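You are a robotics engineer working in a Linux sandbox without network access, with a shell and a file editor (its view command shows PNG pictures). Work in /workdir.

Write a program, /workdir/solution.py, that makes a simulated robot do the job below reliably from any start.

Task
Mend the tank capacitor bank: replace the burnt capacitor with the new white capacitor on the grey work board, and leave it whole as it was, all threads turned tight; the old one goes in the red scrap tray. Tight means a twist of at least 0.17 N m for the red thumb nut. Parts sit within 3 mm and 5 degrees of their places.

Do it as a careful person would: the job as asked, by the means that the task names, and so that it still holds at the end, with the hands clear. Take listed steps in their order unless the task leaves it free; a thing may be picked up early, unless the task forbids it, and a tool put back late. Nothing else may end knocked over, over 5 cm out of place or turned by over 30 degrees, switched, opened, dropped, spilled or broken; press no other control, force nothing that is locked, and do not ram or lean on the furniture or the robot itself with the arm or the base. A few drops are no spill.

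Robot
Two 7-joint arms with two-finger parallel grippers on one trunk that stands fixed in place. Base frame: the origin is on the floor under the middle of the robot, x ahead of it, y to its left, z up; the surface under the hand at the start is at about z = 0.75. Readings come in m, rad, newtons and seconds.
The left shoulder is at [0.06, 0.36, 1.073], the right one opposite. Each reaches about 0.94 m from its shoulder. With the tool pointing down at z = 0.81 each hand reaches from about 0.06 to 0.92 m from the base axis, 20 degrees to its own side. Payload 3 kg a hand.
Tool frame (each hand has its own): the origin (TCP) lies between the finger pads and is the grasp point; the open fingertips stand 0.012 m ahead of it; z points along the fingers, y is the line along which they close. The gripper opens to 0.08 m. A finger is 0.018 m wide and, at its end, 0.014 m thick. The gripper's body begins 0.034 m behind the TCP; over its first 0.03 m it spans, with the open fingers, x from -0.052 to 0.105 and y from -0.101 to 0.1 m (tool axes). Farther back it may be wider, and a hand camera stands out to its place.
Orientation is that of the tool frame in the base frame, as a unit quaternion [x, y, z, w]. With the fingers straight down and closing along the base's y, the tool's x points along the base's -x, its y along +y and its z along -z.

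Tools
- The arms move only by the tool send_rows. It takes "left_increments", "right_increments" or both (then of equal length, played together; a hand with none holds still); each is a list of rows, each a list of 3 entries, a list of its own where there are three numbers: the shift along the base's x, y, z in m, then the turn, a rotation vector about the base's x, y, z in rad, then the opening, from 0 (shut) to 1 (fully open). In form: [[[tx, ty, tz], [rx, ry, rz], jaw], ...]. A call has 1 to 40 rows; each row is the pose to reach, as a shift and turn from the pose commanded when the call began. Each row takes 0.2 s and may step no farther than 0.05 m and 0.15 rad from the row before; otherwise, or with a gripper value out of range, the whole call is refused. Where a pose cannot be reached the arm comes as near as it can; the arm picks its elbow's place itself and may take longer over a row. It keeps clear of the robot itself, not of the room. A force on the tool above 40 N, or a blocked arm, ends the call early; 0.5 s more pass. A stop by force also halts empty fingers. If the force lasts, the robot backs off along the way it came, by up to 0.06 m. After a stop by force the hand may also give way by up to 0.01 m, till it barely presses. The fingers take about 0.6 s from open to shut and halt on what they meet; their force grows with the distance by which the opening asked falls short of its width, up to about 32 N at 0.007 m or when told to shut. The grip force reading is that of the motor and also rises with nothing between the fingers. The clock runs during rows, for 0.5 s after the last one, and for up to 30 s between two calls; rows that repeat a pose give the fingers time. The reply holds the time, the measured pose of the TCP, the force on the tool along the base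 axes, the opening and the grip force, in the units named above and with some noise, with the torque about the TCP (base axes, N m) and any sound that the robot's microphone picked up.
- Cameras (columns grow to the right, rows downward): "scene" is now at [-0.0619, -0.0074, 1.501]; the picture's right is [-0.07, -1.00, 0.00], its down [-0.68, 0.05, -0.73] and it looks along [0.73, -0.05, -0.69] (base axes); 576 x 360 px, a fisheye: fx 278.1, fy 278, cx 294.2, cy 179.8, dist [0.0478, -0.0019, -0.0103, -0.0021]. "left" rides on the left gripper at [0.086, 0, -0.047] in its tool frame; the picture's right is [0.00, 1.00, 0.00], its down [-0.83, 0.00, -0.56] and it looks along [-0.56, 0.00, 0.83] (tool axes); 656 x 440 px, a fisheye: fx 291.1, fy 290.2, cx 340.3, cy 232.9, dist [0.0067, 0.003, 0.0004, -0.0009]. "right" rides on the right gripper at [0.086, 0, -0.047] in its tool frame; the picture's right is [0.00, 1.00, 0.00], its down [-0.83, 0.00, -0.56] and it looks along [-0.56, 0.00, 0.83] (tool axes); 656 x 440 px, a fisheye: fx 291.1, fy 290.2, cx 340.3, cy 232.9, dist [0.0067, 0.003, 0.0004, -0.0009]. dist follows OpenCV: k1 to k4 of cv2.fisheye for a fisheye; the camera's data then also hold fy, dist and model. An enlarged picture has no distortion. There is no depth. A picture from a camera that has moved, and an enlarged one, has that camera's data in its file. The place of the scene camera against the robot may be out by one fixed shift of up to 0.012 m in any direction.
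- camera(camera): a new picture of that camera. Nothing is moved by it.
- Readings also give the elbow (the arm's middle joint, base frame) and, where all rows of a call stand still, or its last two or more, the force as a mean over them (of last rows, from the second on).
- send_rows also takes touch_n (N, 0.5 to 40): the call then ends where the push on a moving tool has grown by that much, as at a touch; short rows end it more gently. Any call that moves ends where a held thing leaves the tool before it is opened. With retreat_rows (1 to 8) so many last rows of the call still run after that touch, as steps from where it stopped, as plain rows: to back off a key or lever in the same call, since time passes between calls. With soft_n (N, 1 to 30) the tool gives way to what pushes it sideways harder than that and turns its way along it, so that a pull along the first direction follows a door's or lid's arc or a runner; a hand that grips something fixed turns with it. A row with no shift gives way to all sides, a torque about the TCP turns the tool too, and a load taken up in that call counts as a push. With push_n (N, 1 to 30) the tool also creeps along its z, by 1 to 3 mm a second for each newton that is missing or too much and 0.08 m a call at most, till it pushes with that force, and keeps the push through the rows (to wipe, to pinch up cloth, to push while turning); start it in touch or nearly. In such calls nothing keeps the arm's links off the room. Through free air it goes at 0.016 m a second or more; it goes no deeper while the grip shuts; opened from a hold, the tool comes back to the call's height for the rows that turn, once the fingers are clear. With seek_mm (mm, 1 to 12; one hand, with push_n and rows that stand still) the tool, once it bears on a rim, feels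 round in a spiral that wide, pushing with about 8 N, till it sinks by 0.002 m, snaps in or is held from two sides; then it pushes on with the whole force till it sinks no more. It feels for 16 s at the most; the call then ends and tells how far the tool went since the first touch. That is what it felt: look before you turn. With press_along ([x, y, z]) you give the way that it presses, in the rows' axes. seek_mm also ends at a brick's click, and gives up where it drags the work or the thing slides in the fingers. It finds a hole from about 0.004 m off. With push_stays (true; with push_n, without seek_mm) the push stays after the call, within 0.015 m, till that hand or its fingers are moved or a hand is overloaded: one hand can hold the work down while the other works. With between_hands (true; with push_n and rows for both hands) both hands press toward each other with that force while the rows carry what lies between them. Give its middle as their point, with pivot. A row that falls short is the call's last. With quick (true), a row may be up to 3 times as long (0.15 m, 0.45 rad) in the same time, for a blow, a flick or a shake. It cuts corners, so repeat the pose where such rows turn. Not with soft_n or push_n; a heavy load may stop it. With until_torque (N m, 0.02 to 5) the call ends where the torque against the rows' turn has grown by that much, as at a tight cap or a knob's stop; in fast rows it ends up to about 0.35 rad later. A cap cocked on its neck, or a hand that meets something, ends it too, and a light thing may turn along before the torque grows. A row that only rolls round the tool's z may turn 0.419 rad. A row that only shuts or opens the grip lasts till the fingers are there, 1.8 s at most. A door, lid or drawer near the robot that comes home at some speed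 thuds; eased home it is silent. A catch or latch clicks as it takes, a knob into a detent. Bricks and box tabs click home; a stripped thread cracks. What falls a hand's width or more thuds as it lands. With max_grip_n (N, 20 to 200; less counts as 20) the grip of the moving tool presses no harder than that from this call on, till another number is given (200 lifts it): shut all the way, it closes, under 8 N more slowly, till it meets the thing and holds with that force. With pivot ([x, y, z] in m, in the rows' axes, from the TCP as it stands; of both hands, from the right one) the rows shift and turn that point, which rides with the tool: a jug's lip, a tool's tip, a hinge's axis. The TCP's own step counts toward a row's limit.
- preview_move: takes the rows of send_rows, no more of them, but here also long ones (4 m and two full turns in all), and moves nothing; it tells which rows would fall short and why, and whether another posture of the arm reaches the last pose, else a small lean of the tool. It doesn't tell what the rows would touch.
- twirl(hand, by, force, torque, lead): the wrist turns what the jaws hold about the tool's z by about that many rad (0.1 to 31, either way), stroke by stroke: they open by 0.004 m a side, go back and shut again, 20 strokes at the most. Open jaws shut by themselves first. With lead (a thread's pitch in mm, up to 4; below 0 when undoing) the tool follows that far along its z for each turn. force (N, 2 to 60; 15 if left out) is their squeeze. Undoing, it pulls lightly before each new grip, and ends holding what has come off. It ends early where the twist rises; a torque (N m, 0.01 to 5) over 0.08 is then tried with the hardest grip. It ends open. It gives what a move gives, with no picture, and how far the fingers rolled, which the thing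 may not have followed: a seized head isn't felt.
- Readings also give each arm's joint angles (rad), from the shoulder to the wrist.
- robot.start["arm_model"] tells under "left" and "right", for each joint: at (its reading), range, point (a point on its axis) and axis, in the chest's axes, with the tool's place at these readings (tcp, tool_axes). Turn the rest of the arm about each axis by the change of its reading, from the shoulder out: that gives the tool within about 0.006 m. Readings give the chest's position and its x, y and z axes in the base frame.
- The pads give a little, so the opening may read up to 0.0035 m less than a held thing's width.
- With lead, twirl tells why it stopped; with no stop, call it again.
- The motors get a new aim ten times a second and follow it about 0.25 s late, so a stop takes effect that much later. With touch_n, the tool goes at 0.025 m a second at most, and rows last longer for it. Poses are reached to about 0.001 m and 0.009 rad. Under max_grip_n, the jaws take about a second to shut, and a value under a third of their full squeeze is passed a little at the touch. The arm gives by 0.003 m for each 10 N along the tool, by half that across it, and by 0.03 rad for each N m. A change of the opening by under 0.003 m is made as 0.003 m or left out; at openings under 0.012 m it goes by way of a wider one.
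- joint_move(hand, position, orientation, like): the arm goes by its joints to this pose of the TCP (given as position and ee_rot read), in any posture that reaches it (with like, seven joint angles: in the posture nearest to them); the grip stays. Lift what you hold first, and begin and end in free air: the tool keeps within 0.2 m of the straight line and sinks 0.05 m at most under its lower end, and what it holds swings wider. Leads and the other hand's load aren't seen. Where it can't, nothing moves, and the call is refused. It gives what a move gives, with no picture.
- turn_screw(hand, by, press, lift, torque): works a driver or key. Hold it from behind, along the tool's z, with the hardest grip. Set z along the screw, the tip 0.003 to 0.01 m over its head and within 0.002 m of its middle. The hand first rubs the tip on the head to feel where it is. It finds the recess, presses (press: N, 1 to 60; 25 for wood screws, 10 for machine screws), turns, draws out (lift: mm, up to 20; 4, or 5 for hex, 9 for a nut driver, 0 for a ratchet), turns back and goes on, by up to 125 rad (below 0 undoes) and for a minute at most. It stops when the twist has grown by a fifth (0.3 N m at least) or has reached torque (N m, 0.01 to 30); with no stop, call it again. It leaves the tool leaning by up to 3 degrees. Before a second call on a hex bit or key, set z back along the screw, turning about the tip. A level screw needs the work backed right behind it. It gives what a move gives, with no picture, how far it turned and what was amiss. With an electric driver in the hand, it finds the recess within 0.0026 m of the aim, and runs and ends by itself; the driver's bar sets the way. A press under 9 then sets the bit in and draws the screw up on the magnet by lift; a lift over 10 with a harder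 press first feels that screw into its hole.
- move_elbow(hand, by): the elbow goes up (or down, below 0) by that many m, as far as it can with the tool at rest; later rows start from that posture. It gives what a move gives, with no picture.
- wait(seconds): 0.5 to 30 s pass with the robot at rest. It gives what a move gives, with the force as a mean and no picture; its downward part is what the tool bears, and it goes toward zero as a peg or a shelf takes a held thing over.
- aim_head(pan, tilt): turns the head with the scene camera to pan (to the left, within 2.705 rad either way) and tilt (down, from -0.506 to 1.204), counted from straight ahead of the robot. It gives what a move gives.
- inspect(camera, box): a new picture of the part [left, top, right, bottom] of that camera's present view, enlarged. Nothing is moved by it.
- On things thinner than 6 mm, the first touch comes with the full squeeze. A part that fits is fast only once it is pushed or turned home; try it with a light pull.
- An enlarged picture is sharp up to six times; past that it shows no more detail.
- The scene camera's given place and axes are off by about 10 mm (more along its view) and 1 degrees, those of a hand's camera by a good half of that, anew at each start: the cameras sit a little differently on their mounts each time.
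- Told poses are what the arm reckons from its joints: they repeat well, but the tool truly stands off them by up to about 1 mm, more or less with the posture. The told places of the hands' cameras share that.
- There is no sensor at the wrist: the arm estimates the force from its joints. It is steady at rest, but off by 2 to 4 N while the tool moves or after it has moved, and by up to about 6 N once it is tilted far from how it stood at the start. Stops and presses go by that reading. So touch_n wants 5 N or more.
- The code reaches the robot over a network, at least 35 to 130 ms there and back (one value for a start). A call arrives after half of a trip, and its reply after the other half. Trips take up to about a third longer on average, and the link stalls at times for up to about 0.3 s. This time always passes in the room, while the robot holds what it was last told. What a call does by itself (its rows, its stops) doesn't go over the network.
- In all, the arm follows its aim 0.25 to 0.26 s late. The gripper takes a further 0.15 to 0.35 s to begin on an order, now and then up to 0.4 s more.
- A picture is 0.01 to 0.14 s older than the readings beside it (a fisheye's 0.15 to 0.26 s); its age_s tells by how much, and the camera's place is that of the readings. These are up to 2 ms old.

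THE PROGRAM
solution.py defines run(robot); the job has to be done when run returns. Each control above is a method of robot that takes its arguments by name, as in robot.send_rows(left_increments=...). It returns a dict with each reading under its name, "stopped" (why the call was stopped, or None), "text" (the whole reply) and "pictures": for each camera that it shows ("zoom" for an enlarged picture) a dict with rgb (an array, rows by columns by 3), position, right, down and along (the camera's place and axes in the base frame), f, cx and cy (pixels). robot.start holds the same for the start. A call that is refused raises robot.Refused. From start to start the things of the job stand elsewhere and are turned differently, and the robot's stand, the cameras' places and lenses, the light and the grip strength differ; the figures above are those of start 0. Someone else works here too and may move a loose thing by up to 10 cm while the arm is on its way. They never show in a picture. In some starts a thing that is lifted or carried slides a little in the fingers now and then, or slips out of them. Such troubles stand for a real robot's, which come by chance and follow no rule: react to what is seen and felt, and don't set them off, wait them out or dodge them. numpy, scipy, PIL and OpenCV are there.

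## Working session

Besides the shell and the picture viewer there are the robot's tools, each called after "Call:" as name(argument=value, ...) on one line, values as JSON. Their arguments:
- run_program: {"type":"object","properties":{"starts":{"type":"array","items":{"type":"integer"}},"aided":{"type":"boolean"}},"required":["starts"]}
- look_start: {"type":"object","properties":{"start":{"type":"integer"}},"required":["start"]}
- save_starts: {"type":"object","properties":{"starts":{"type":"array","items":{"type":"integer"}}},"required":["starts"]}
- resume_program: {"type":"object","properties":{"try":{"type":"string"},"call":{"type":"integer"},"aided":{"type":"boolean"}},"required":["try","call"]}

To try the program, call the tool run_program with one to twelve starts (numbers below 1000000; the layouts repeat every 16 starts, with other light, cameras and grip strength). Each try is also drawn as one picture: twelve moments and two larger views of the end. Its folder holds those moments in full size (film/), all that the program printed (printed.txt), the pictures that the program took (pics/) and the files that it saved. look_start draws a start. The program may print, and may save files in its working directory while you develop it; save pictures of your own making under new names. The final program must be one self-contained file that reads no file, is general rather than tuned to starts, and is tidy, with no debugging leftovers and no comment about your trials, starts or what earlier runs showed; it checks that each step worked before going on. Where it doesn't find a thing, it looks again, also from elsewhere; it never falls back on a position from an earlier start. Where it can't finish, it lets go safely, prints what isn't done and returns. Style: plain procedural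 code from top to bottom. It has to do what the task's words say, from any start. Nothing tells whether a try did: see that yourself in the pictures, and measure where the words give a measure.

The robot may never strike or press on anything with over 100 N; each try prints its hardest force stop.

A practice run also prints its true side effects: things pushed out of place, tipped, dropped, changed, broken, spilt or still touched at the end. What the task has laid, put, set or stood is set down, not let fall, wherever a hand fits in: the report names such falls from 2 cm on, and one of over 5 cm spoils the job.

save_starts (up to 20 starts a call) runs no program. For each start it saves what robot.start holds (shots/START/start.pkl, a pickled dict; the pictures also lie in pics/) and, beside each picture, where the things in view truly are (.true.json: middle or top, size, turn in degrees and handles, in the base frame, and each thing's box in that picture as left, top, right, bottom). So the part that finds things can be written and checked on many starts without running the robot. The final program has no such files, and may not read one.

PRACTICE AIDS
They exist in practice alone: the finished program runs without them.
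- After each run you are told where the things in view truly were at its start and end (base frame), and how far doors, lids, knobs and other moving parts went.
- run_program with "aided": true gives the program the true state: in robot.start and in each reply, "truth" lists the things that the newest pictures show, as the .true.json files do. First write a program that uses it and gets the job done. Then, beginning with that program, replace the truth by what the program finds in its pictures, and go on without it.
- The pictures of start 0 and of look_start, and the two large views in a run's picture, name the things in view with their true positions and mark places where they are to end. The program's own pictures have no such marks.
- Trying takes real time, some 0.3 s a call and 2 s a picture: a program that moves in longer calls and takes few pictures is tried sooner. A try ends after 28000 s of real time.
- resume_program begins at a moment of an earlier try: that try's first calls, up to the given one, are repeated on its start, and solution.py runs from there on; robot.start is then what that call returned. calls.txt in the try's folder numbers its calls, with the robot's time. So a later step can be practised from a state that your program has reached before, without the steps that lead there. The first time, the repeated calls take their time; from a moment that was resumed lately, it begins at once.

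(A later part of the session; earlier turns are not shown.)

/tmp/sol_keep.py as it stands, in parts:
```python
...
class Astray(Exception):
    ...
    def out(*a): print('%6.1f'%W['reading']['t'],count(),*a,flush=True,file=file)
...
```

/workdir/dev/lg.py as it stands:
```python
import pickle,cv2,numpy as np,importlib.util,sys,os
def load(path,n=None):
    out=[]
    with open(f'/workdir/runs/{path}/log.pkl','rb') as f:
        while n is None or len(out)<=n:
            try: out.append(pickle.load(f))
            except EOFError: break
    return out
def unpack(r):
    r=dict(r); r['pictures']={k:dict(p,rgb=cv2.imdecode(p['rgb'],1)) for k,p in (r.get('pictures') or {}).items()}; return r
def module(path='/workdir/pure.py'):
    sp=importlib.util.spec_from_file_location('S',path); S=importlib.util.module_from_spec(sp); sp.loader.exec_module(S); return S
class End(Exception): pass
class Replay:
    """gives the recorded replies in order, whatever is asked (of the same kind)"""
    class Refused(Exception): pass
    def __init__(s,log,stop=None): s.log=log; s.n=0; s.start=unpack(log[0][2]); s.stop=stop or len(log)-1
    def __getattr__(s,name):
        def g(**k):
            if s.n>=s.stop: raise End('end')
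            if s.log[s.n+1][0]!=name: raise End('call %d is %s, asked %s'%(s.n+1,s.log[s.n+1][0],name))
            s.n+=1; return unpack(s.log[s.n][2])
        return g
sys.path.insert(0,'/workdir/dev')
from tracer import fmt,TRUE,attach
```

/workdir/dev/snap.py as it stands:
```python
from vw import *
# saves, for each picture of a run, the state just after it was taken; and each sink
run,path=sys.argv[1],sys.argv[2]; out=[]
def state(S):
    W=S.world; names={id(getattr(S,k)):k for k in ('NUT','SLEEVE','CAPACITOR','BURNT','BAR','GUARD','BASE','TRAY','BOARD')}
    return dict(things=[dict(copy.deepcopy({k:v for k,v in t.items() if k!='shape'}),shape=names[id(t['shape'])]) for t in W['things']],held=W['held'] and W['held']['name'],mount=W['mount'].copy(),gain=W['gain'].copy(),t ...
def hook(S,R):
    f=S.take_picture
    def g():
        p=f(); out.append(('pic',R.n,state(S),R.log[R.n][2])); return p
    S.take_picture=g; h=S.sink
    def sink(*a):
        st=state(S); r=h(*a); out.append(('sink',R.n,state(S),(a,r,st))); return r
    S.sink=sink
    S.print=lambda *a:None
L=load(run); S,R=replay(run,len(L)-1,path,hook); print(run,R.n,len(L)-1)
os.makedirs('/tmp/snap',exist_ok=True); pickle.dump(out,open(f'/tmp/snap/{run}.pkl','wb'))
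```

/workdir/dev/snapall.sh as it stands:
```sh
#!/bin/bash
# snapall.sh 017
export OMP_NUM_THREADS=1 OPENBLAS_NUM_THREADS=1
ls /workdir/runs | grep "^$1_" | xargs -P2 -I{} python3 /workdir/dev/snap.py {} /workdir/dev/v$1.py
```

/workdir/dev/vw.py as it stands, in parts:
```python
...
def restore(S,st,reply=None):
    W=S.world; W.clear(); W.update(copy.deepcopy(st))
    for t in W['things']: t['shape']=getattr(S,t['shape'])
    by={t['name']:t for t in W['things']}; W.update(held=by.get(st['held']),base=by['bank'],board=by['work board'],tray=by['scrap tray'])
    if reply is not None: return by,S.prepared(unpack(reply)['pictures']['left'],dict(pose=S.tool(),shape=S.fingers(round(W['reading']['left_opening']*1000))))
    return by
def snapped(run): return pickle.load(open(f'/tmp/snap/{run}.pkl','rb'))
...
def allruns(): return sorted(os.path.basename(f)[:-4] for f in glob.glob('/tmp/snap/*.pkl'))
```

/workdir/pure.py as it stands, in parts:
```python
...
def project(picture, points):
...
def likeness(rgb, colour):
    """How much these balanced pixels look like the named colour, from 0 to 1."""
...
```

Call:
run_program(starts=[0,1,2,3,4,5,6,7,8,9,10,12], aided=true)

```text
start 0: the program ran to its end; ended at 430 s after 196 calls; force stops 0; side effects: none; picture: runs/019_start0/film.png
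truly, at the start (base frame, m): white capacitor middle [0.802, 0.095, 0.796], turned -135.0 degrees; white capacitor middle [0.776, 0.069, 0.796], turned -135.0 degrees; white capacitor middle [0.697, 0.091, 0.782], turned -169.0 degrees; white capacitor middle [0.725, 0.018, 0.796], turned -135.0 degrees; copper bus bar middle [0.764, 0.057, 0.824], turned -135.0 degrees; blue spacer sleeve middle [0.823, 0.116, 0.828], turned -135.0 degrees; blue spacer sleeve middle [0.704, -0.003, 0.828], turned -135.0 degrees; yellow guard middle [0.764, 0.057, 0.846], turned -135.0 degrees; red thumb nut middle [0.823, 0.116, 0.847], turned -135.0 degrees; red thumb nut middle [0.704, -0.003, 0.847], turned -135.0 degrees; burnt capacitor middle [0.751, 0.044, 0.796], turned -135.0 degrees; red scrap tray top [0.641, -0.112, 0.76], turned -99.0 degrees; red scrap tray middle [0.641, -0.112, 0.77], turned -99.0 degrees; tank bank leaflet middle [0.827, -0.184, 0.883], turned -135.0 degrees
truly, at the end (base frame, m): white capacitor middle [0.802, 0.094, 0.796], turned -135.0 degrees; white capacitor middle [0.776, 0.068, 0.796], turned -136.0 degrees; white capacitor middle [0.697, 0.09, 0.782], turned -169.0 degrees; white capacitor middle [0.725, 0.018, 0.796], turned -136.0 degrees; copper bus bar middle [0.577, 0.039, 0.758], turned -135.0 degrees; blue spacer sleeve middle [0.701, 0.164, 0.759], turned -142.0 degrees; blue spacer sleeve middle [0.656, 0.119, 0.759], turned -136.0 degrees; yellow guard middle [0.652, 0.168, 0.759], turned -135.0 degrees; red thumb nut middle [0.775, 0.18, 0.762], turned 100.0 degrees; red thumb nut middle [0.638, 0.045, 0.762], turned 155.0 degrees; burnt capacitor middle [0.64, -0.112, 0.786], turned -75.0 degrees; red scrap tray top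 [0.641, -0.112, 0.76], turned -99.0 degrees; red scrap tray middle [0.641, -0.112, 0.77], turned -99.0 degrees; capacitor bank base middle [0.764, 0.056, 0.806], turned -135.0 degrees; grey work board middle [0.764, 0.056, 0.758], turned -135.0 degrees
truly, parts that move: bench supply voltage knob turns from 0 (shut) to 270 (open) degrees: 0 at the start, 0 to 0 on the way, 0 at the end
DROP sleeve 2 t 236.3
Looking for the sleeve 2 again: it slipped out of the fingers.
Stopped: the burnt capacitor cannot be found. Not done: putting the burnt capacitor in the tray, fitting the new capacitor, putting the bank together, tightening the nuts.
t 429.7 cpu 64

start 1: the program ran to its end; ended at 418 s after 183 calls; force stops 0; side effects: none; picture: runs/019_start1/film.png
truly, at the start (base frame, m): white capacitor middle [0.802, 0.095, 0.796], turned -135.0 degrees; white capacitor middle [0.776, 0.069, 0.796], turned -135.0 degrees; white capacitor middle [0.83, 0.013, 0.782], turned -85.0 degrees; white capacitor middle [0.725, 0.018, 0.796], turned -135.0 degrees; copper bus bar middle [0.764, 0.057, 0.824], turned -135.0 degrees; blue spacer sleeve middle [0.823, 0.116, 0.828], turned -135.0 degrees; blue spacer sleeve middle [0.704, -0.003, 0.828], turned -135.0 degrees; yellow guard middle [0.764, 0.057, 0.846], turned -135.0 degrees; red thumb nut middle [0.823, 0.116, 0.847], turned -135.0 degrees; red thumb nut middle [0.704, -0.003, 0.847], turned -135.0 degrees; burnt capacitor middle [0.751, 0.044, 0.796], turned -135.0 degrees; red scrap tray top [0.559, -0.099, 0.76], turned -135.0 degrees; red scrap tray middle [0.559, -0.099, 0.77], turned -135.0 degrees; tank bank leaflet middle [0.83, -0.187, 0.883], turned -136.0 degrees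; capacitor bank base middle [0.764, 0.057, 0.806], turned -135.0 degrees; grey work board middle [0.764, 0.057, 0.758], turned -135.0 degrees
truly, at the end (base frame, m): white capacitor middle [0.803, 0.096, 0.796], turned -135.0 degrees; white capacitor middle [0.777, 0.071, 0.796], turned -135.0 degrees; white capacitor middle [0.83, 0.013, 0.782], turned -85.0 degrees; white capacitor middle [0.727, 0.02, 0.796], turned -135.0 degrees; copper bus bar middle [0.68, 0.142, 0.758], turned -135.0 degrees; blue spacer sleeve middle [0.73, 0.137, 0.765], turned -132.0 degrees; blue spacer sleeve middle [0.686, 0.092, 0.765], turned -140.0 degrees; yellow guard middle [0.653, 0.169, 0.759], turned -135.0 degrees; red thumb nut middle [0.776, 0.182, 0.762], turned 98.0 degrees; red thumb nut middle [0.639, 0.046, 0.762], turned 155.0 degrees; burnt capacitor middle [0.56, -0.099, 0.786], turned -75.0 degrees; red scrap tray top [0.559, -0.099, 0.76], turned -135.0 degrees; capacitor bank base middle [0.765, 0.058, 0.806], turned -135.0 degrees; grey work board middle [0.764, 0.057, 0.758], turned -135.0 degrees; tank bank leaflet middle [0.83, -0.187, 0.883], turned -136.0 degrees; supply lead plug middle [0.98, 0.031, 0.753], turned -135.0 degrees
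truly, parts that move: bench supply voltage knob turns from 0 (shut) to 270 (open) degrees: 0 at the start, 0 to 0 on the way, 0 at the end; pulse rate knob turns from 0 (shut) to 270 (open) degrees: 0 at the start, 0 to 0 on the way, 0 at the end
Stopped: the burnt capacitor cannot be found. Not done: putting the burnt capacitor in the tray, fitting the new capacitor, putting the bank together, tightening the nuts.
t 418.1 cpu 71

start 2: the program ran to its end; ended at 924 s after 401 calls; force stops 0; side effects: none; picture: runs/019_start2/film.png
truly, at the start (base frame, m): white capacitor middle [0.802, 0.095, 0.796], turned -135.0 degrees; white capacitor middle [0.776, 0.069, 0.796], turned -135.0 degrees; white capacitor middle [0.667, -0.073, 0.782], turned 123.0 degrees; white capacitor middle [0.725, 0.019, 0.796], turned -135.0 degrees; copper bus bar middle [0.764, 0.057, 0.824], turned -135.0 degrees; blue spacer sleeve middle [0.704, -0.003, 0.828], turned -135.0 degrees; yellow guard middle [0.764, 0.057, 0.846], turned -135.0 degrees; red thumb nut middle [0.823, 0.116, 0.847], turned -135.0 degrees; red thumb nut middle [0.704, -0.003, 0.847], turned -135.0 degrees; burnt capacitor middle [0.751, 0.044, 0.796], turned -135.0 degrees; red scrap tray top [0.559, -0.099, 0.76], turned -135.0 degrees; red scrap tray middle [0.559, -0.099, 0.77], turned -135.0 degrees; tank bank leaflet middle [0.827, -0.183, 0.883], turned -135.0 degrees
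truly, at the end (base frame, m): white capacitor middle [0.799, 0.1, 0.796], turned -134.0 degrees; white capacitor middle [0.774, 0.074, 0.796], turned -134.0 degrees; white capacitor middle [0.749, 0.048, 0.796], turned 85.0 degrees; white capacitor middle [0.725, 0.022, 0.796], turned -134.0 degrees; copper bus bar middle [0.763, 0.061, 0.824], turned -134.0 degrees; blue spacer sleeve middle [0.704, 0.0, 0.828], turned -179.0 degrees; yellow guard middle [0.761, 0.06, 0.846], turned -134.0 degrees; red thumb nut middle [0.82, 0.121, 0.847], turned 101.0 degrees; red thumb nut middle [0.704, 0.0, 0.847], turned 82.0 degrees; burnt capacitor middle [0.56, -0.101, 0.786], turned 168.0 degrees; red scrap tray top [0.559, -0.099, 0.76], turned -135.0 degrees; capacitor bank base middle [0.762, 0.061, 0.806], turned -134.0 degrees; grey work board middle [0.764, 0.057, 0.758], turned -135.0 degrees; tank bank leaflet middle [0.827, -0.183, 0.883], turned -135.0 degrees; red scrap tray middle [0.559, -0.099, 0.77], turned -135.0 degrees; supply lead plug middle [0.98, 0.032, 0.753], turned -135.0 degrees
DROP guard t 199.2
Looking for the guard again: it slipped out of the fingers.
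DROP burnt capacitor t 306.6
Looking for the burnt capacitor again: it slipped out of the fingers.
The bank is mended.
t 924.4 cpu 66

start 3: the program ran to its end; ended at 851 s after 420 calls; force stops 0; side effects: none; picture: runs/019_start3/film.png
truly, at the start (base frame, m): white capacitor middle [0.802, 0.095, 0.796], turned -135.0 degrees; white capacitor middle [0.776, 0.069, 0.796], turned -135.0 degrees; white capacitor middle [0.645, -0.123, 0.782], turned 136.0 degrees; white capacitor middle [0.725, 0.019, 0.796], turned -135.0 degrees; copper bus bar middle [0.764, 0.057, 0.824], turned -135.0 degrees; blue spacer sleeve middle [0.704, -0.003, 0.828], turned -135.0 degrees; yellow guard middle [0.764, 0.057, 0.846], turned -135.0 degrees; red thumb nut middle [0.823, 0.116, 0.847], turned -135.0 degrees; red thumb nut middle [0.704, -0.003, 0.847], turned -135.0 degrees; burnt capacitor middle [0.751, 0.044, 0.796], turned -135.0 degrees; red scrap tray top [0.559, -0.099, 0.76], turned -135.0 degrees; red scrap tray middle [0.559, -0.099, 0.77], turned -135.0 degrees; tank bank leaflet middle [0.827, -0.183, 0.883], turned -135.0 degrees; capacitor bank base middle [0.764, 0.057, 0.806], turned -135.0 degrees; grey work board middle [0.764, 0.057, 0.758], turned -135.0 degrees
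truly, at the end (base frame, m): white capacitor middle [0.8, 0.098, 0.796], turned -134.0 degrees; white capacitor middle [0.775, 0.072, 0.796], turned -134.0 degrees; white capacitor middle [0.75, 0.046, 0.796], turned 78.0 degrees; white capacitor middle [0.725, 0.02, 0.796], turned -134.0 degrees; copper bus bar middle [0.762, 0.058, 0.824], turned -134.0 degrees; blue spacer sleeve middle [0.821, 0.119, 0.828], turned -178.0 degrees; blue spacer sleeve middle [0.704, -0.001, 0.828], turned 159.0 degrees; yellow guard middle [0.762, 0.059, 0.846], turned -134.0 degrees; red thumb nut middle [0.821, 0.12, 0.847], turned 104.0 degrees; red thumb nut middle [0.704, -0.001, 0.847], turned 101.0 degrees; burnt capacitor middle [0.56, -0.101, 0.786], turned 165.0 degrees; red scrap tray top [0.559, -0.099, 0.76], turned -135.0 degrees; capacitor bank base middle [0.762, 0.059, 0.806], turned -134.0 degrees; grey work board middle [0.764, 0.056, 0.758], turned -135.0 degrees; tank bank leaflet middle [0.827, -0.183, 0.883], turned -135.0 degrees; red scrap tray middle [0.559, -0.099, 0.77], turned -135.0 degrees
truly, parts that move: bench supply voltage knob turns from 0 (shut) to 270 (open) degrees: 0 at the start, 0 to 0 on the way, 0 at the end; bench supply current limit knob turns from 0 (shut) to 270 (open) degrees: 135 at the start, 135 to 135 on the way, 135 at the end
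DROP sleeve 1 t 216.8
Looking for the sleeve 1 again: it slipped out of the fingers.
DROP bus bar t 314.6
Looking for the bus bar again: it slipped out of the fingers.
The bank is mended.
t 851.0 cpu 67

start 4: the program ran to its end; ended at 512 s after 249 calls; force stops 0; side effects: none; picture: runs/019_start4/film.png
truly, at the start (base frame, m): white capacitor middle [0.802, 0.095, 0.796], turned -135.0 degrees; white capacitor middle [0.776, 0.069, 0.796], turned -135.0 degrees; white capacitor middle [0.75, 0.164, 0.782], turned -9.0 degrees; white capacitor middle [0.725, 0.019, 0.796], turned -135.0 degrees; copper bus bar middle [0.764, 0.057, 0.824], turned -135.0 degrees; blue spacer sleeve middle [0.823, 0.116, 0.828], turned -135.0 degrees; blue spacer sleeve middle [0.704, -0.003, 0.828], turned -135.0 degrees; yellow guard middle [0.764, 0.057, 0.846], turned -135.0 degrees; red thumb nut middle [0.823, 0.116, 0.847], turned -135.0 degrees; red thumb nut middle [0.704, -0.003, 0.847], turned -135.0 degrees; burnt capacitor middle [0.751, 0.044, 0.796], turned -135.0 degrees; red scrap tray top [0.61, -0.146, 0.76], turned 115.0 degrees; red scrap tray middle [0.61, -0.146, 0.77], turned 115.0 degrees; tank bank leaflet middle [0.827, -0.183, 0.883], turned -135.0 degrees; capacitor bank base middle [0.764, 0.057, 0.806], turned -135.0 degrees; gate transformer board middle [0.838, -0.444, 0.764], turned 40.0 degrees
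truly, at the end (base frame, m): 
DROP sleeve 1 t 223.0
Looking for the sleeve 1 again: it slipped out of the fingers.
Stopped: the burnt capacitor cannot be found. Not done: putting the burnt capacitor in the tray, fitting the new capacitor, putting the bank together, tightening the nuts.
t 511.7 cpu 80

start 5: the program ran to its end; ended at 455 s after 188 calls; force stops 0; side effects: bank burnt was dropped, not set down; picture: runs/019_start5/film.png
truly, at the start (base frame, m): white capacitor middle [0.802, 0.095, 0.796], turned -135.0 degrees; white capacitor middle [0.776, 0.069, 0.796], turned -135.0 degrees; white capacitor middle [0.642, -0.158, 0.782], turned -144.0 degrees; white capacitor middle [0.725, 0.019, 0.796], turned -135.0 degrees; copper bus bar middle [0.764, 0.057, 0.824], turned -135.0 degrees; blue spacer sleeve middle [0.704, -0.003, 0.828], turned -135.0 degrees; yellow guard middle [0.764, 0.057, 0.846], turned -135.0 degrees; red thumb nut middle [0.823, 0.116, 0.847], turned -135.0 degrees; red thumb nut middle [0.704, -0.003, 0.847], turned -135.0 degrees; burnt capacitor middle [0.751, 0.044, 0.796], turned -135.0 degrees; red scrap tray top [0.595, -0.047, 0.76], turned -110.0 degrees; red scrap tray middle [0.595, -0.047, 0.77], turned -110.0 degrees; tank bank leaflet middle [0.82, -0.196, 0.883], turned -136.0 degrees; capacitor bank base middle [0.764, 0.057, 0.806], turned -135.0 degrees; grey work board middle [0.764, 0.057, 0.758], turned -135.0 degrees
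truly, at the end (base frame, m): white capacitor middle [0.802, 0.094, 0.796], turned -135.0 degrees; white capacitor middle [0.777, 0.068, 0.796], turned -135.0 degrees; white capacitor middle [0.642, -0.159, 0.782], turned -144.0 degrees; white capacitor middle [0.726, 0.017, 0.796], turned -135.0 degrees; copper bus bar middle [0.702, 0.164, 0.758], turned -135.0 degrees; blue spacer sleeve middle [0.73, 0.135, 0.765], turned -152.0 degrees; blue spacer sleeve middle [0.686, 0.092, 0.765], turned -135.0 degrees; yellow guard middle [0.653, 0.168, 0.759], turned -135.0 degrees; red thumb nut middle [0.775, 0.179, 0.762], turned 99.0 degrees; red thumb nut middle [0.612, 0.073, 0.756], turned 111.0 degrees; burnt capacitor middle [0.666, 0.06, 0.769], turned 127.0 degrees; red scrap tray top [0.595, -0.048, 0.76], turned -110.0 degrees; capacitor bank base middle [0.764, 0.056, 0.806], turned -135.0 degrees; grey work board middle [0.764, 0.056, 0.758], turned -135.0 degrees; red scrap tray middle [0.595, -0.048, 0.77], turned -110.0 degrees; tank bank leaflet middle [0.82, -0.196, 0.883], turned -136.0 degrees
DROP burnt capacitor t 277.2
Looking for the burnt capacitor again: it slipped out of the fingers.
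Stopped: the burnt capacitor cannot be found. Not done: putting the burnt capacitor in the tray, fitting the new capacitor, putting the bank together, tightening the nuts.
t 455.0 cpu 86

start 6: the program ran to its end; ended at 438 s after 189 calls; force stops 0; side effects: none; picture: runs/019_start6/film.png
truly, at the start (base frame, m): white capacitor middle [0.802, 0.095, 0.796], turned -135.0 degrees; white capacitor middle [0.776, 0.069, 0.796], turned -135.0 degrees; white capacitor middle [0.6, -0.025, 0.782], turned -9.0 degrees; white capacitor middle [0.725, 0.018, 0.796], turned -135.0 degrees; copper bus bar middle [0.764, 0.057, 0.824], turned -135.0 degrees; blue spacer sleeve middle [0.823, 0.116, 0.828], turned -135.0 degrees; blue spacer sleeve middle [0.704, -0.003, 0.828], turned -135.0 degrees; yellow guard middle [0.764, 0.057, 0.846], turned -135.0 degrees; red thumb nut middle [0.823, 0.116, 0.847], turned -135.0 degrees; red thumb nut middle [0.704, -0.003, 0.847], turned -135.0 degrees; burnt capacitor middle [0.751, 0.044, 0.796], turned -135.0 degrees; red scrap tray top [0.559, -0.099, 0.76], turned -135.0 degrees; red scrap tray middle [0.559, -0.099, 0.77], turned -135.0 degrees; tank bank leaflet middle [0.841, -0.166, 0.883], turned -135.0 degrees; capacitor bank base middle [0.764, 0.057, 0.806], turned -135.0 degrees
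truly, at the end (base frame, m): white capacitor middle [0.802, 0.094, 0.796], turned -135.0 degrees; white capacitor middle [0.777, 0.069, 0.796], turned -135.0 degrees; white capacitor middle [0.6, -0.025, 0.782], turned -9.0 degrees; white capacitor middle [0.726, 0.018, 0.796], turned -135.0 degrees; copper bus bar middle [0.678, 0.141, 0.758], turned -135.0 degrees; blue spacer sleeve middle [0.729, 0.136, 0.765], turned -136.0 degrees; blue spacer sleeve middle [0.684, 0.09, 0.765], turned -104.0 degrees; yellow guard middle [0.625, 0.152, 0.759], turned -135.0 degrees; red thumb nut middle [0.774, 0.18, 0.762], turned 101.0 degrees; red thumb nut middle [0.628, 0.034, 0.762], turned 96.0 degrees; burnt capacitor middle [0.559, -0.1, 0.786], turned 164.0 degrees; red scrap tray top [0.559, -0.099, 0.76], turned -135.0 degrees; capacitor bank base middle [0.764, 0.056, 0.806], turned -135.0 degrees; grey work board middle [0.764, 0.056, 0.758], turned -135.0 degrees; red scrap tray middle [0.559, -0.099, 0.77], turned -135.0 degrees; tank bank leaflet middle [0.841, -0.166, 0.883], turned -135.0 degrees
truly, parts that move: bench supply voltage knob turns from 0 (shut) to 270 (open) degrees: 0 at the start, 0 to 0 on the way, 0 at the end; bench supply current limit knob turns from 0 (shut) to 270 (open) degrees: 135 at the start, 135 to 135 on the way, 135 at the end
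Stopped: the burnt capacitor cannot be found. Not done: putting the burnt capacitor in the tray, fitting the new capacitor, putting the bank together, tightening the nuts.
t 438.0 cpu 68

start 7: the program ran to its end; ended at 424 s after 197 calls; force stops 0; side effects: none; picture: runs/019_start7/film.png
truly, at the start (base frame, m): white capacitor middle [0.802, 0.095, 0.796], turned -135.0 degrees; white capacitor middle [0.776, 0.069, 0.796], turned -135.0 degrees; white capacitor middle [0.641, -0.027, 0.782], turned 0.0 degrees; white capacitor middle [0.725, 0.019, 0.796], turned -135.0 degrees; copper bus bar middle [0.764, 0.057, 0.824], turned -135.0 degrees; blue spacer sleeve middle [0.823, 0.116, 0.828], turned -135.0 degrees; blue spacer sleeve middle [0.704, -0.003, 0.828], turned -135.0 degrees; yellow guard middle [0.764, 0.057, 0.846], turned -135.0 degrees; red thumb nut middle [0.823, 0.116, 0.847], turned -135.0 degrees; red thumb nut middle [0.704, -0.003, 0.847], turned -135.0 degrees; burnt capacitor middle [0.751, 0.044, 0.796], turned -135.0 degrees; red scrap tray top [0.559, -0.099, 0.76], turned -135.0 degrees; red scrap tray middle [0.559, -0.099, 0.77], turned -135.0 degrees; tank bank leaflet middle [0.816, -0.204, 0.883], turned -135.0 degrees; capacitor bank base middle [0.764, 0.057, 0.806], turned -135.0 degrees; grey work board middle [0.764, 0.057, 0.758], turned -135.0 degrees
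truly, at the end (base frame, m): white capacitor middle [0.803, 0.095, 0.796], turned -135.0 degrees; white capacitor middle [0.777, 0.07, 0.796], turned -135.0 degrees; white capacitor middle [0.641, -0.027, 0.782], turned 0.0 degrees; white capacitor middle [0.726, 0.019, 0.796], turned -135.0 degrees; copper bus bar middle [0.678, 0.142, 0.758], turned -135.0 degrees; blue spacer sleeve middle [0.729, 0.136, 0.765], turned -130.0 degrees; blue spacer sleeve middle [0.684, 0.091, 0.765], turned -135.0 degrees; yellow guard middle [0.652, 0.168, 0.759], turned -135.0 degrees; red thumb nut middle [0.775, 0.182, 0.762], turned 101.0 degrees; red thumb nut middle [0.628, 0.034, 0.762], turned 95.0 degrees; burnt capacitor middle [0.561, -0.099, 0.786], turned -75.0 degrees; red scrap tray top [0.559, -0.099, 0.76], turned -135.0 degrees; capacitor bank base middle [0.764, 0.057, 0.806], turned -135.0 degrees; grey work board middle [0.764, 0.057, 0.758], turned -135.0 degrees; supply lead plug middle [0.98, 0.032, 0.753], turned -135.0 degrees; tank bank leaflet middle [0.816, -0.204, 0.883], turned -135.0 degrees
truly, parts that move: bench supply voltage knob turns from 0 (shut) to 270 (open) degrees: 0 at the start, 0 to 0 on the way, 0 at the end
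DROP sleeve 1 t 215.6
Looking for the sleeve 1 again: it slipped out of the fingers.
Stopped: the burnt capacitor cannot be found. Not done: putting the burnt capacitor in the tray, fitting the new capacitor, putting the bank together, tightening the nuts.
t 423.5 cpu 68

start 8: the program ran to its end; ended at 397 s after 187 calls; force stops 0; side effects: none; picture: runs/019_start8/film.png
truly, at the start (base frame, m): white capacitor middle [0.802, 0.095, 0.796], turned -135.0 degrees; white capacitor middle [0.776, 0.069, 0.796], turned -135.0 degrees; white capacitor middle [0.654, -0.026, 0.782], turned 121.0 degrees; white capacitor middle [0.725, 0.018, 0.796], turned -135.0 degrees; copper bus bar middle [0.764, 0.057, 0.824], turned -135.0 degrees; blue spacer sleeve middle [0.704, -0.003, 0.828], turned -135.0 degrees; yellow guard middle [0.764, 0.057, 0.846], turned -135.0 degrees; red thumb nut middle [0.823, 0.116, 0.847], turned -135.0 degrees; red thumb nut middle [0.704, -0.003, 0.847], turned -135.0 degrees; burnt capacitor middle [0.751, 0.044, 0.796], turned -135.0 degrees; red scrap tray top [0.559, -0.099, 0.76], turned -135.0 degrees; red scrap tray middle [0.559, -0.099, 0.77], turned -135.0 degrees; tank bank leaflet middle [0.827, -0.184, 0.883], turned -135.0 degrees; capacitor bank base middle [0.764, 0.057, 0.806], turned -135.0 degrees; grey work board middle [0.764, 0.057, 0.758], turned -135.0 degrees
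truly, at the end (base frame, m): white capacitor middle [0.802, 0.093, 0.796], turned -136.0 degrees; white capacitor middle [0.777, 0.068, 0.796], turned -136.0 degrees; white capacitor middle [0.654, -0.026, 0.782], turned 121.0 degrees; white capacitor middle [0.725, 0.018, 0.796], turned -136.0 degrees; copper bus bar middle [0.678, 0.141, 0.758], turned -135.0 degrees; blue spacer sleeve middle [0.728, 0.136, 0.765], turned -136.0 degrees; blue spacer sleeve middle [0.683, 0.09, 0.765], turned -135.0 degrees; yellow guard middle [0.652, 0.167, 0.759], turned -135.0 degrees; red thumb nut middle [0.774, 0.181, 0.762], turned 97.0 degrees; red thumb nut middle [0.639, 0.043, 0.762], turned 110.0 degrees; burnt capacitor middle [0.559, -0.1, 0.786], turned -76.0 degrees; red scrap tray top [0.559, -0.099, 0.76], turned -135.0 degrees; red scrap tray middle [0.559, -0.099, 0.77], turned -135.0 degrees; capacitor bank base middle [0.764, 0.056, 0.806], turned -136.0 degrees; grey work board middle [0.764, 0.057, 0.758], turned -135.0 degrees; tank bank leaflet middle [0.827, -0.184, 0.883], turned -135.0 degrees
truly, parts that move: bench supply current limit knob turns from 0 (shut) to 270 (open) degrees: 135 at the start, 135 to 135 on the way, 135 at the end
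DROP sleeve 2 t 232.9
Looking for the sleeve 2 again: it slipped out of the fingers.
Stopped: the fingers cannot get round the burnt capacitor. Not done: putting the burnt capacitor in the tray, fitting the new capacitor, putting the bank together, tightening the nuts.
t 397.1 cpu 53

start 9: the program ran to its end; ended at 474 s after 221 calls; force stops 0; side effects: none; picture: runs/019_start9/film.png
truly, at the start (base frame, m): white capacitor middle [0.802, 0.095, 0.796], turned -135.0 degrees; white capacitor middle [0.776, 0.069, 0.796], turned -135.0 degrees; white capacitor middle [0.643, -0.027, 0.782], turned 134.0 degrees; white capacitor middle [0.725, 0.018, 0.796], turned -135.0 degrees; copper bus bar middle [0.764, 0.057, 0.824], turned -135.0 degrees; blue spacer sleeve middle [0.823, 0.116, 0.828], turned -135.0 degrees; blue spacer sleeve middle [0.704, -0.003, 0.828], turned -135.0 degrees; yellow guard middle [0.764, 0.057, 0.846], turned -135.0 degrees; red thumb nut middle [0.823, 0.116, 0.847], turned -135.0 degrees; red thumb nut middle [0.704, -0.003, 0.847], turned -135.0 degrees; burnt capacitor middle [0.751, 0.044, 0.796], turned -135.0 degrees; red scrap tray top [0.559, -0.099, 0.76], turned -135.0 degrees; red scrap tray middle [0.559, -0.099, 0.77], turned -135.0 degrees; tank bank leaflet middle [0.827, -0.184, 0.883], turned -135.0 degrees
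truly, at the end (base frame, m): white capacitor middle [0.804, 0.092, 0.796], turned -136.0 degrees; white capacitor middle [0.777, 0.067, 0.796], turned -136.0 degrees; white capacitor middle [0.644, -0.027, 0.782], turned 134.0 degrees; white capacitor middle [0.726, 0.017, 0.796], turned -136.0 degrees; copper bus bar middle [0.678, 0.141, 0.758], turned -135.0 degrees; blue spacer sleeve middle [0.73, 0.136, 0.765], turned -136.0 degrees; blue spacer sleeve middle [0.684, 0.09, 0.765], turned -137.0 degrees; yellow guard middle [0.652, 0.167, 0.759], turned -135.0 degrees; red thumb nut middle [0.775, 0.18, 0.762], turned 48.0 degrees; red thumb nut middle [0.628, 0.032, 0.762], turned 96.0 degrees; burnt capacitor middle [0.559, -0.1, 0.786], turned -77.0 degrees; red scrap tray top [0.559, -0.1, 0.76], turned -135.0 degrees; capacitor bank base middle [0.765, 0.055, 0.806], turned -136.0 degrees; grey work board middle [0.764, 0.056, 0.758], turned -135.0 degrees; red scrap tray middle [0.559, -0.1, 0.77], turned -135.0 degrees; tank bank leaflet middle [0.827, -0.184, 0.883], turned -135.0 degrees
truly, parts that move: bench supply current limit knob turns from 0 (shut) to 270 (open) degrees: 135 at the start, 135 to 135 on the way, 135 at the end
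DROP sleeve 1 t 221.0
Looking for the sleeve 1 again: it slipped out of the fingers.
DROP bus bar t 280.1
Looking for the bus bar again: it slipped out of the fingers.
Stopped: the burnt capacitor cannot be found. Not done: putting the burnt capacitor in the tray, fitting the new capacitor, putting the bank together, tightening the nuts.
t 473.8 cpu 75

start 10: the program ran to its end; ended at 413 s after 186 calls; force stops 0; side effects: none; picture: runs/019_start10/film.png
truly, at the start (base frame, m): white capacitor middle [0.802, 0.095, 0.796], turned -135.0 degrees; white capacitor middle [0.776, 0.069, 0.796], turned -135.0 degrees; white capacitor middle [0.752, 0.147, 0.782], turned 106.0 degrees; white capacitor middle [0.725, 0.019, 0.796], turned -135.0 degrees; copper bus bar middle [0.764, 0.057, 0.824], turned -135.0 degrees; blue spacer sleeve middle [0.823, 0.116, 0.828], turned -135.0 degrees; blue spacer sleeve middle [0.704, -0.003, 0.828], turned -135.0 degrees; yellow guard middle [0.764, 0.057, 0.846], turned -135.0 degrees; red thumb nut middle [0.823, 0.116, 0.847], turned -135.0 degrees; red thumb nut middle [0.704, -0.003, 0.847], turned -135.0 degrees; burnt capacitor middle [0.751, 0.044, 0.796], turned -135.0 degrees; red scrap tray top [0.559, -0.099, 0.76], turned -135.0 degrees; red scrap tray middle [0.559, -0.099, 0.77], turned -135.0 degrees; tank bank leaflet middle [0.821, -0.193, 0.883], turned -136.0 degrees; capacitor bank base middle [0.764, 0.057, 0.806], turned -135.0 degrees; gate transformer board middle [0.838, -0.444, 0.764], turned 40.0 degrees
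truly, at the end (base frame, m): white capacitor middle [0.803, 0.095, 0.796], turned -135.0 degrees; white capacitor middle [0.777, 0.069, 0.796], turned -135.0 degrees; white capacitor middle [0.753, 0.147, 0.782], turned 106.0 degrees; white capacitor middle [0.726, 0.019, 0.796], turned -135.0 degrees; copper bus bar middle [0.577, 0.04, 0.758], turned -135.0 degrees; blue spacer sleeve middle [0.7, 0.165, 0.759], turned -135.0 degrees; blue spacer sleeve middle [0.655, 0.118, 0.759], turned -136.0 degrees; yellow guard middle [0.651, 0.168, 0.759], turned -135.0 degrees; red thumb nut middle [0.786, 0.193, 0.762], turned 54.0 degrees; red thumb nut middle [0.64, 0.045, 0.762], turned 111.0 degrees; burnt capacitor middle [0.561, -0.1, 0.786], turned -75.0 degrees; red scrap tray top [0.559, -0.099, 0.76], turned -135.0 degrees; capacitor bank base middle [0.764, 0.057, 0.806], turned -135.0 degrees; grey work board middle [0.764, 0.057, 0.758], turned -135.0 degrees; red scrap tray middle [0.559, -0.099, 0.77], turned -135.0 degrees; tank bank leaflet middle [0.821, -0.193, 0.883], turned -136.0 degrees
truly, parts that move: bench supply voltage knob turns from 0 (shut) to 270 (open) degrees: 0 at the start, 0 to 0 on the way, 0 at the end; bench supply current limit knob turns from 0 (shut) to 270 (open) degrees: 135 at the start, 135 to 135 on the way, 135 at the end
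Stopped: the burnt capacitor cannot be found. Not done: putting the burnt capacitor in the tray, fitting the new capacitor, putting the bank together, tightening the nuts.
t 413.2 cpu 60

start 12: the program ran to its end; ended at 124 s after 52 calls; force stops 0; side effects: none; picture: runs/019_start12/film.png
truly, at the start (base frame, m): white capacitor middle [0.802, 0.095, 0.796], turned -135.0 degrees; white capacitor middle [0.776, 0.069, 0.796], turned -135.0 degrees; white capacitor middle [0.664, 0.057, 0.782], turned 66.0 degrees; white capacitor middle [0.725, 0.019, 0.796], turned -135.0 degrees; copper bus bar middle [0.764, 0.057, 0.824], turned -135.0 degrees; blue spacer sleeve middle [0.823, 0.116, 0.828], turned -135.0 degrees; blue spacer sleeve middle [0.704, -0.003, 0.828], turned -135.0 degrees; yellow guard middle [0.764, 0.057, 0.846], turned -135.0 degrees; red thumb nut middle [0.823, 0.116, 0.847], turned -135.0 degrees; red thumb nut middle [0.704, -0.003, 0.847], turned -135.0 degrees; burnt capacitor middle [0.751, 0.044, 0.796], turned -135.0 degrees; red scrap tray top [0.595, -0.057, 0.76], turned -18.0 degrees; red scrap tray middle [0.595, -0.057, 0.77], turned -18.0 degrees; tank bank leaflet middle [0.827, -0.183, 0.883], turned -135.0 degrees; capacitor bank base middle [0.764, 0.057, 0.806], turned -135.0 degrees; grey work board middle [0.764, 0.057, 0.758], turned -135.0 degrees
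truly, at the end (base frame, m): white capacitor middle [0.802, 0.095, 0.796], turned -135.0 degrees; white capacitor middle [0.777, 0.07, 0.796], turned -135.0 degrees; white capacitor middle [0.664, 0.058, 0.782], turned 66.0 degrees; white capacitor middle [0.726, 0.019, 0.796], turned -135.0 degrees; copper bus bar middle [0.764, 0.057, 0.825], turned -135.0 degrees; blue spacer sleeve middle [0.705, -0.002, 0.828], turned -135.0 degrees; yellow guard middle [0.764, 0.057, 0.847], turned -135.0 degrees; red thumb nut middle [0.823, 0.117, 0.847], turned -135.0 degrees; red thumb nut middle [0.677, 0.019, 0.776], turned -22.0 degrees; burnt capacitor middle [0.751, 0.044, 0.796], turned -135.0 degrees; red scrap tray top [0.595, -0.057, 0.76], turned -18.0 degrees; capacitor bank base middle [0.764, 0.057, 0.806], turned -135.0 degrees; red scrap tray middle [0.595, -0.057, 0.77], turned -18.0 degrees; grey work board middle [0.764, 0.057, 0.758], turned -135.0 degrees; tank bank leaflet middle [0.827, -0.183, 0.883], turned -135.0 degrees
DROP nut 1 t 102.7
Looking for the nut 1 again: it slipped out of the fingers.
Stopped: the fingers cannot get round the nut 1. Not done: taking the bank apart, putting the burnt capacitor in the tray, fitting the new capacitor, putting the bank together, tightening the nuts.
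t 124.0 cpu 8
```

```bash
cd /workdir && grep -n -A22 "^def check_placed" /tmp/src_018/f_handle.py; grep -A14 "transfer burnt" runs/019_start1/trace.txt | cut -c1-170; grep -A24 "transfer burnt" runs/019_start2/trace.txt | cut -c1-170; time dev/snapall.sh 019 2>&1 | tail -12
```

```text
100:def check_placed(thing, target):
101-    """Makes sure by a picture that the thing has stayed where it was let go."""
102-    if is_seat(target):
103-        thing["place"], thing["pose"] = target, seat_pose(target)
104-        height = height_on_stud(thing, observe())
105-        if height is not None and abs(height - target[1]) < 0.003:
106-            return
107-    else:
108-        thing["place"] = "parked" if lean_of(thing["pose"]) < 0.1 else "loose"
109-        if target == "parked":
110-            thing["pose"] = nudged(thing["pose"], turn=np.cross(thing["pose"][:3, 2], UP))
111-        observe()
112-        if thing["seen"]:
113-            return
114-    find(thing)
115-    if not is_at(thing, target):
116-        raise Astray("it did not stay where it was put")
117-
118-
119-def is_at(thing, target):
120-    if target == "tray":
121-        return np.abs(carry(inv(world["tray"]["pose"]), thing["pose"][:3, 3])).max() < 0.045
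122-    return thing["place"] == target or not is_seat(target)
 252.4 121 > transfer burnt capacitor tray
 256.1 123    track_bank = 0.8835 <2.4 -0.1 0.0 y0.2 l0.0> 0.8835
 256.1 123    aim plan_grasp burnt capacitor tray 0.05 = <-15.6 -0.2 56.0 y30.1 l0.0> 
 261.7 127    lift burnt capacitor = None grip [ 0.3 -0.  42.1]
 266.1 129    track_load = None grip [ 0.3 -0.  42.1]
 267.5 131    track_load = None grip [ 0.3 -0.  42.1]
 267.5 131    aim plan_release burnt capacitor tray 0.014 = <-253.8 34.1 46.1 y90.1 l0.0> 
 270.0 133    sink 0.8021 0.008 = 1.098e-06 F[0.5, 0.4, 0.5]
 272.2 136    search burnt capacitor (pic) = (<-240.6 -24.6 -0.0 y60.5 l0.0>,0.2267) 
 272.2 136    track burnt capacitor = False <-253.8 34.5 4.0 y60.6 l0.0> 0.2267
 272.2 136 > find burnt capacitor
 274.1 138    search burnt capacitor (pic) = (<-32.0 -4.3 26.7 y145.3 l90.0>,0.4875) 
 282.8 140    search burnt capacitor (pic) = (<-93.4 152.1 6.7 y39.0 l45.8>,0.7893) 
 294.6 144    search burnt capacitor (pic,pic) 0.06 = (<-31.3 136.6 10.4 y-60.9 l90.0>,0.2417) 
 294.6 144    search burnt capacitor (pic,pic) 0.06 = (<-78.9 130.3 24.0 y90.1 l89.4>,0.3218) 
 293.9 138 > transfer burnt capacitor tray
 297.8 140    track_bank = 0.9295 <0.1 2.3 -1.1 y-0.1 l0.0> 0.9295
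 297.8 140    aim plan_grasp burnt capacitor tray 0.05 = <-17.9 2.3 54.9 y150.1 l0.0> 
 304.0 144    lift burnt capacitor = None grip [ 0.3  0.  42.1]
 310.5 149 > find burnt capacitor
 314.2 151    search burnt capacitor (pic) = (<-153.4 19.4 -1.1 y-44.1 l0.0>,0.8757) 
 324.2 155    search burnt capacitor (pic,pic) 0.06 = (<-153.1 19.1 -1.1 y-46.4 l0.0>,0.9225) 
 324.2 155    search burnt capacitor (pic,pic) 0.06 = (<-153.4 18.8 -1.7 y-67.4 l0.5>,0.9353) 
 324.2 155    examine burnt capacitor <-153.4 19.4 -1.1 y-44.1 l0.0> = True <-153.1 19.1 -1.1 y-46.4 l0.0> loose
 331.4 157    aim plan_grasp burnt capacitor tray 0.05 = <-153.1 19.1 40.9 y120.1 l0.0> 
 336.9 161    lift burnt capacitor = None grip [ 0.  -0.  42.5]
 340.0 163    track_load = None grip [ 0.  -0.  42.5]
 340.0 163    aim plan_release burnt capacitor tray 0.014 = <-254.6 35.1 45.4 y90.1 l0.1> 
 343.8 166    sink 0.8014 0.008 = 0.0036 F[-0.6, 1.7, -0.5]
 346.0 169    search burnt capacitor (pic) = (<-257.6 -0.3 2.9 y-75.9 l0.0>,0.165) 
 346.0 169    track burnt capacitor = False <-254.8 34.1 6.5 y-76.7 l0.0> 0.11
 346.0 169 > find burnt capacitor
 348.0 171    search burnt capacitor (pic) = (<1.7 16.1 21.9 y-102.5 l45.8>,0.474) 
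 356.7 173    search burnt capacitor (pic) = (<-96.6 118.9 8.7 y89.5 l90.0>,0.7203) 
 370.1 177    examine burnt capacitor <-96.6 118.9 8.7 y89.5 l90.0> = False None loose
 374.6 179    search burnt capacitor (pic) = (<-288.0 18.6 12.3 y113.2 l45.8>,0.816) 
 385.5 183    search burnt capacitor (pic,pic) 0.06 = (<-273.0 46.5 16.0 y40.5 l90.0>,0.302) 
 385.5 183    search burnt capacitor (pic,pic) 0.06 = (<-255.1 33.1 1.9 y-109.1 l1.4>,0.44) 
 385.5 183    examine burnt capacitor <-288.0 18.6 12.3 y113.2 l45.8> = False None loose
 393.0 185    search burnt capacitor (pic) = (<-260.3 15.5 12.3 y164.5 l45.8>,0.564) 
019_start0 196 196
019_start1 183 183
019_start12 52 52
019_start10 186 186
019_start2 401 401
019_start3 420 420
019_start4 249 249
019_start5 188 188
019_start6 189 189
019_start7 197 197
019_start8 187 187
019_start9 221 221
real	6m17.559s
user	10m54.592s
sys	0m12.170s
```

```bash
cd /workdir/dev && cat > t59.py <<'EOF'
"""collects pictures in which the burnt capacitor is off the bank, with truth"""
from vw import *
import pickle
S=module(); out=[]
for run in allruns():
    if run[:3] not in('017','018','019'): continue
    for kind,i,st,x in snapped(run):
        if kind!='pic' or st['held'] or 'truth' not in x: continue
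        T=x['truth']; T=T['things'] if isinstance(T,dict) else T
        b=[t for t in T if 'burnt' in t['name']]
        th=[t for t in st['things'] if t['name']=='burnt capacitor']
        if not b or not th or th[0]['place']=='scrapped' or isinstance(th[0]['place'],tuple): continue
        out.append((run,i,st,x,b[0]))
pickle.dump(out,open('/tmp/burnt.pkl','wb')); print(len(out))
EOF
python3 t59.py; cat > t56.py <<'EOF'
from vw import *
S=module(); D=pickle.load(open('/tmp/burnt.pkl','rb')); ims=[]; last=None
sel=[]
for d in D:
    k=(d[0],tuple(np.round(d[4]['centre'],2)))
    if k!=last: sel.append(d)
    last=k
for run,i,st,x,t in sel[-18:]:
    by,pic=restore(S,st,x)
    p=S.project(pic,np.array([t['centre']]))[0].astype(int)
    im=np.clip(pic['image']*255*1.6,0,255).astype(np.uint8)[...,::-1]
    def crop(a):
        a=cv2.copyMakeBorder(a,200,200,200,200,cv2.BORDER_CONSTANT); return cv2.resize(a[p[1]+200-100:p[1]+300,p[0]+100:p[0]+300],None,fx=1,fy=1,interpolation=cv2.INTER_NEAREST)
    m=(S.likeness(pic['image'],'scorched')*255).astype(np.uint8)
    ims.append(np.vstack([crop(im),crop(np.dstack([m]*3))]))
cv2.imwrite('/tmp/v.png',np.vstack([np.hstack(ims[:9]),np.hstack(ims[9:18])]))
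EOF
python3 t56.py
```

```text
255
```

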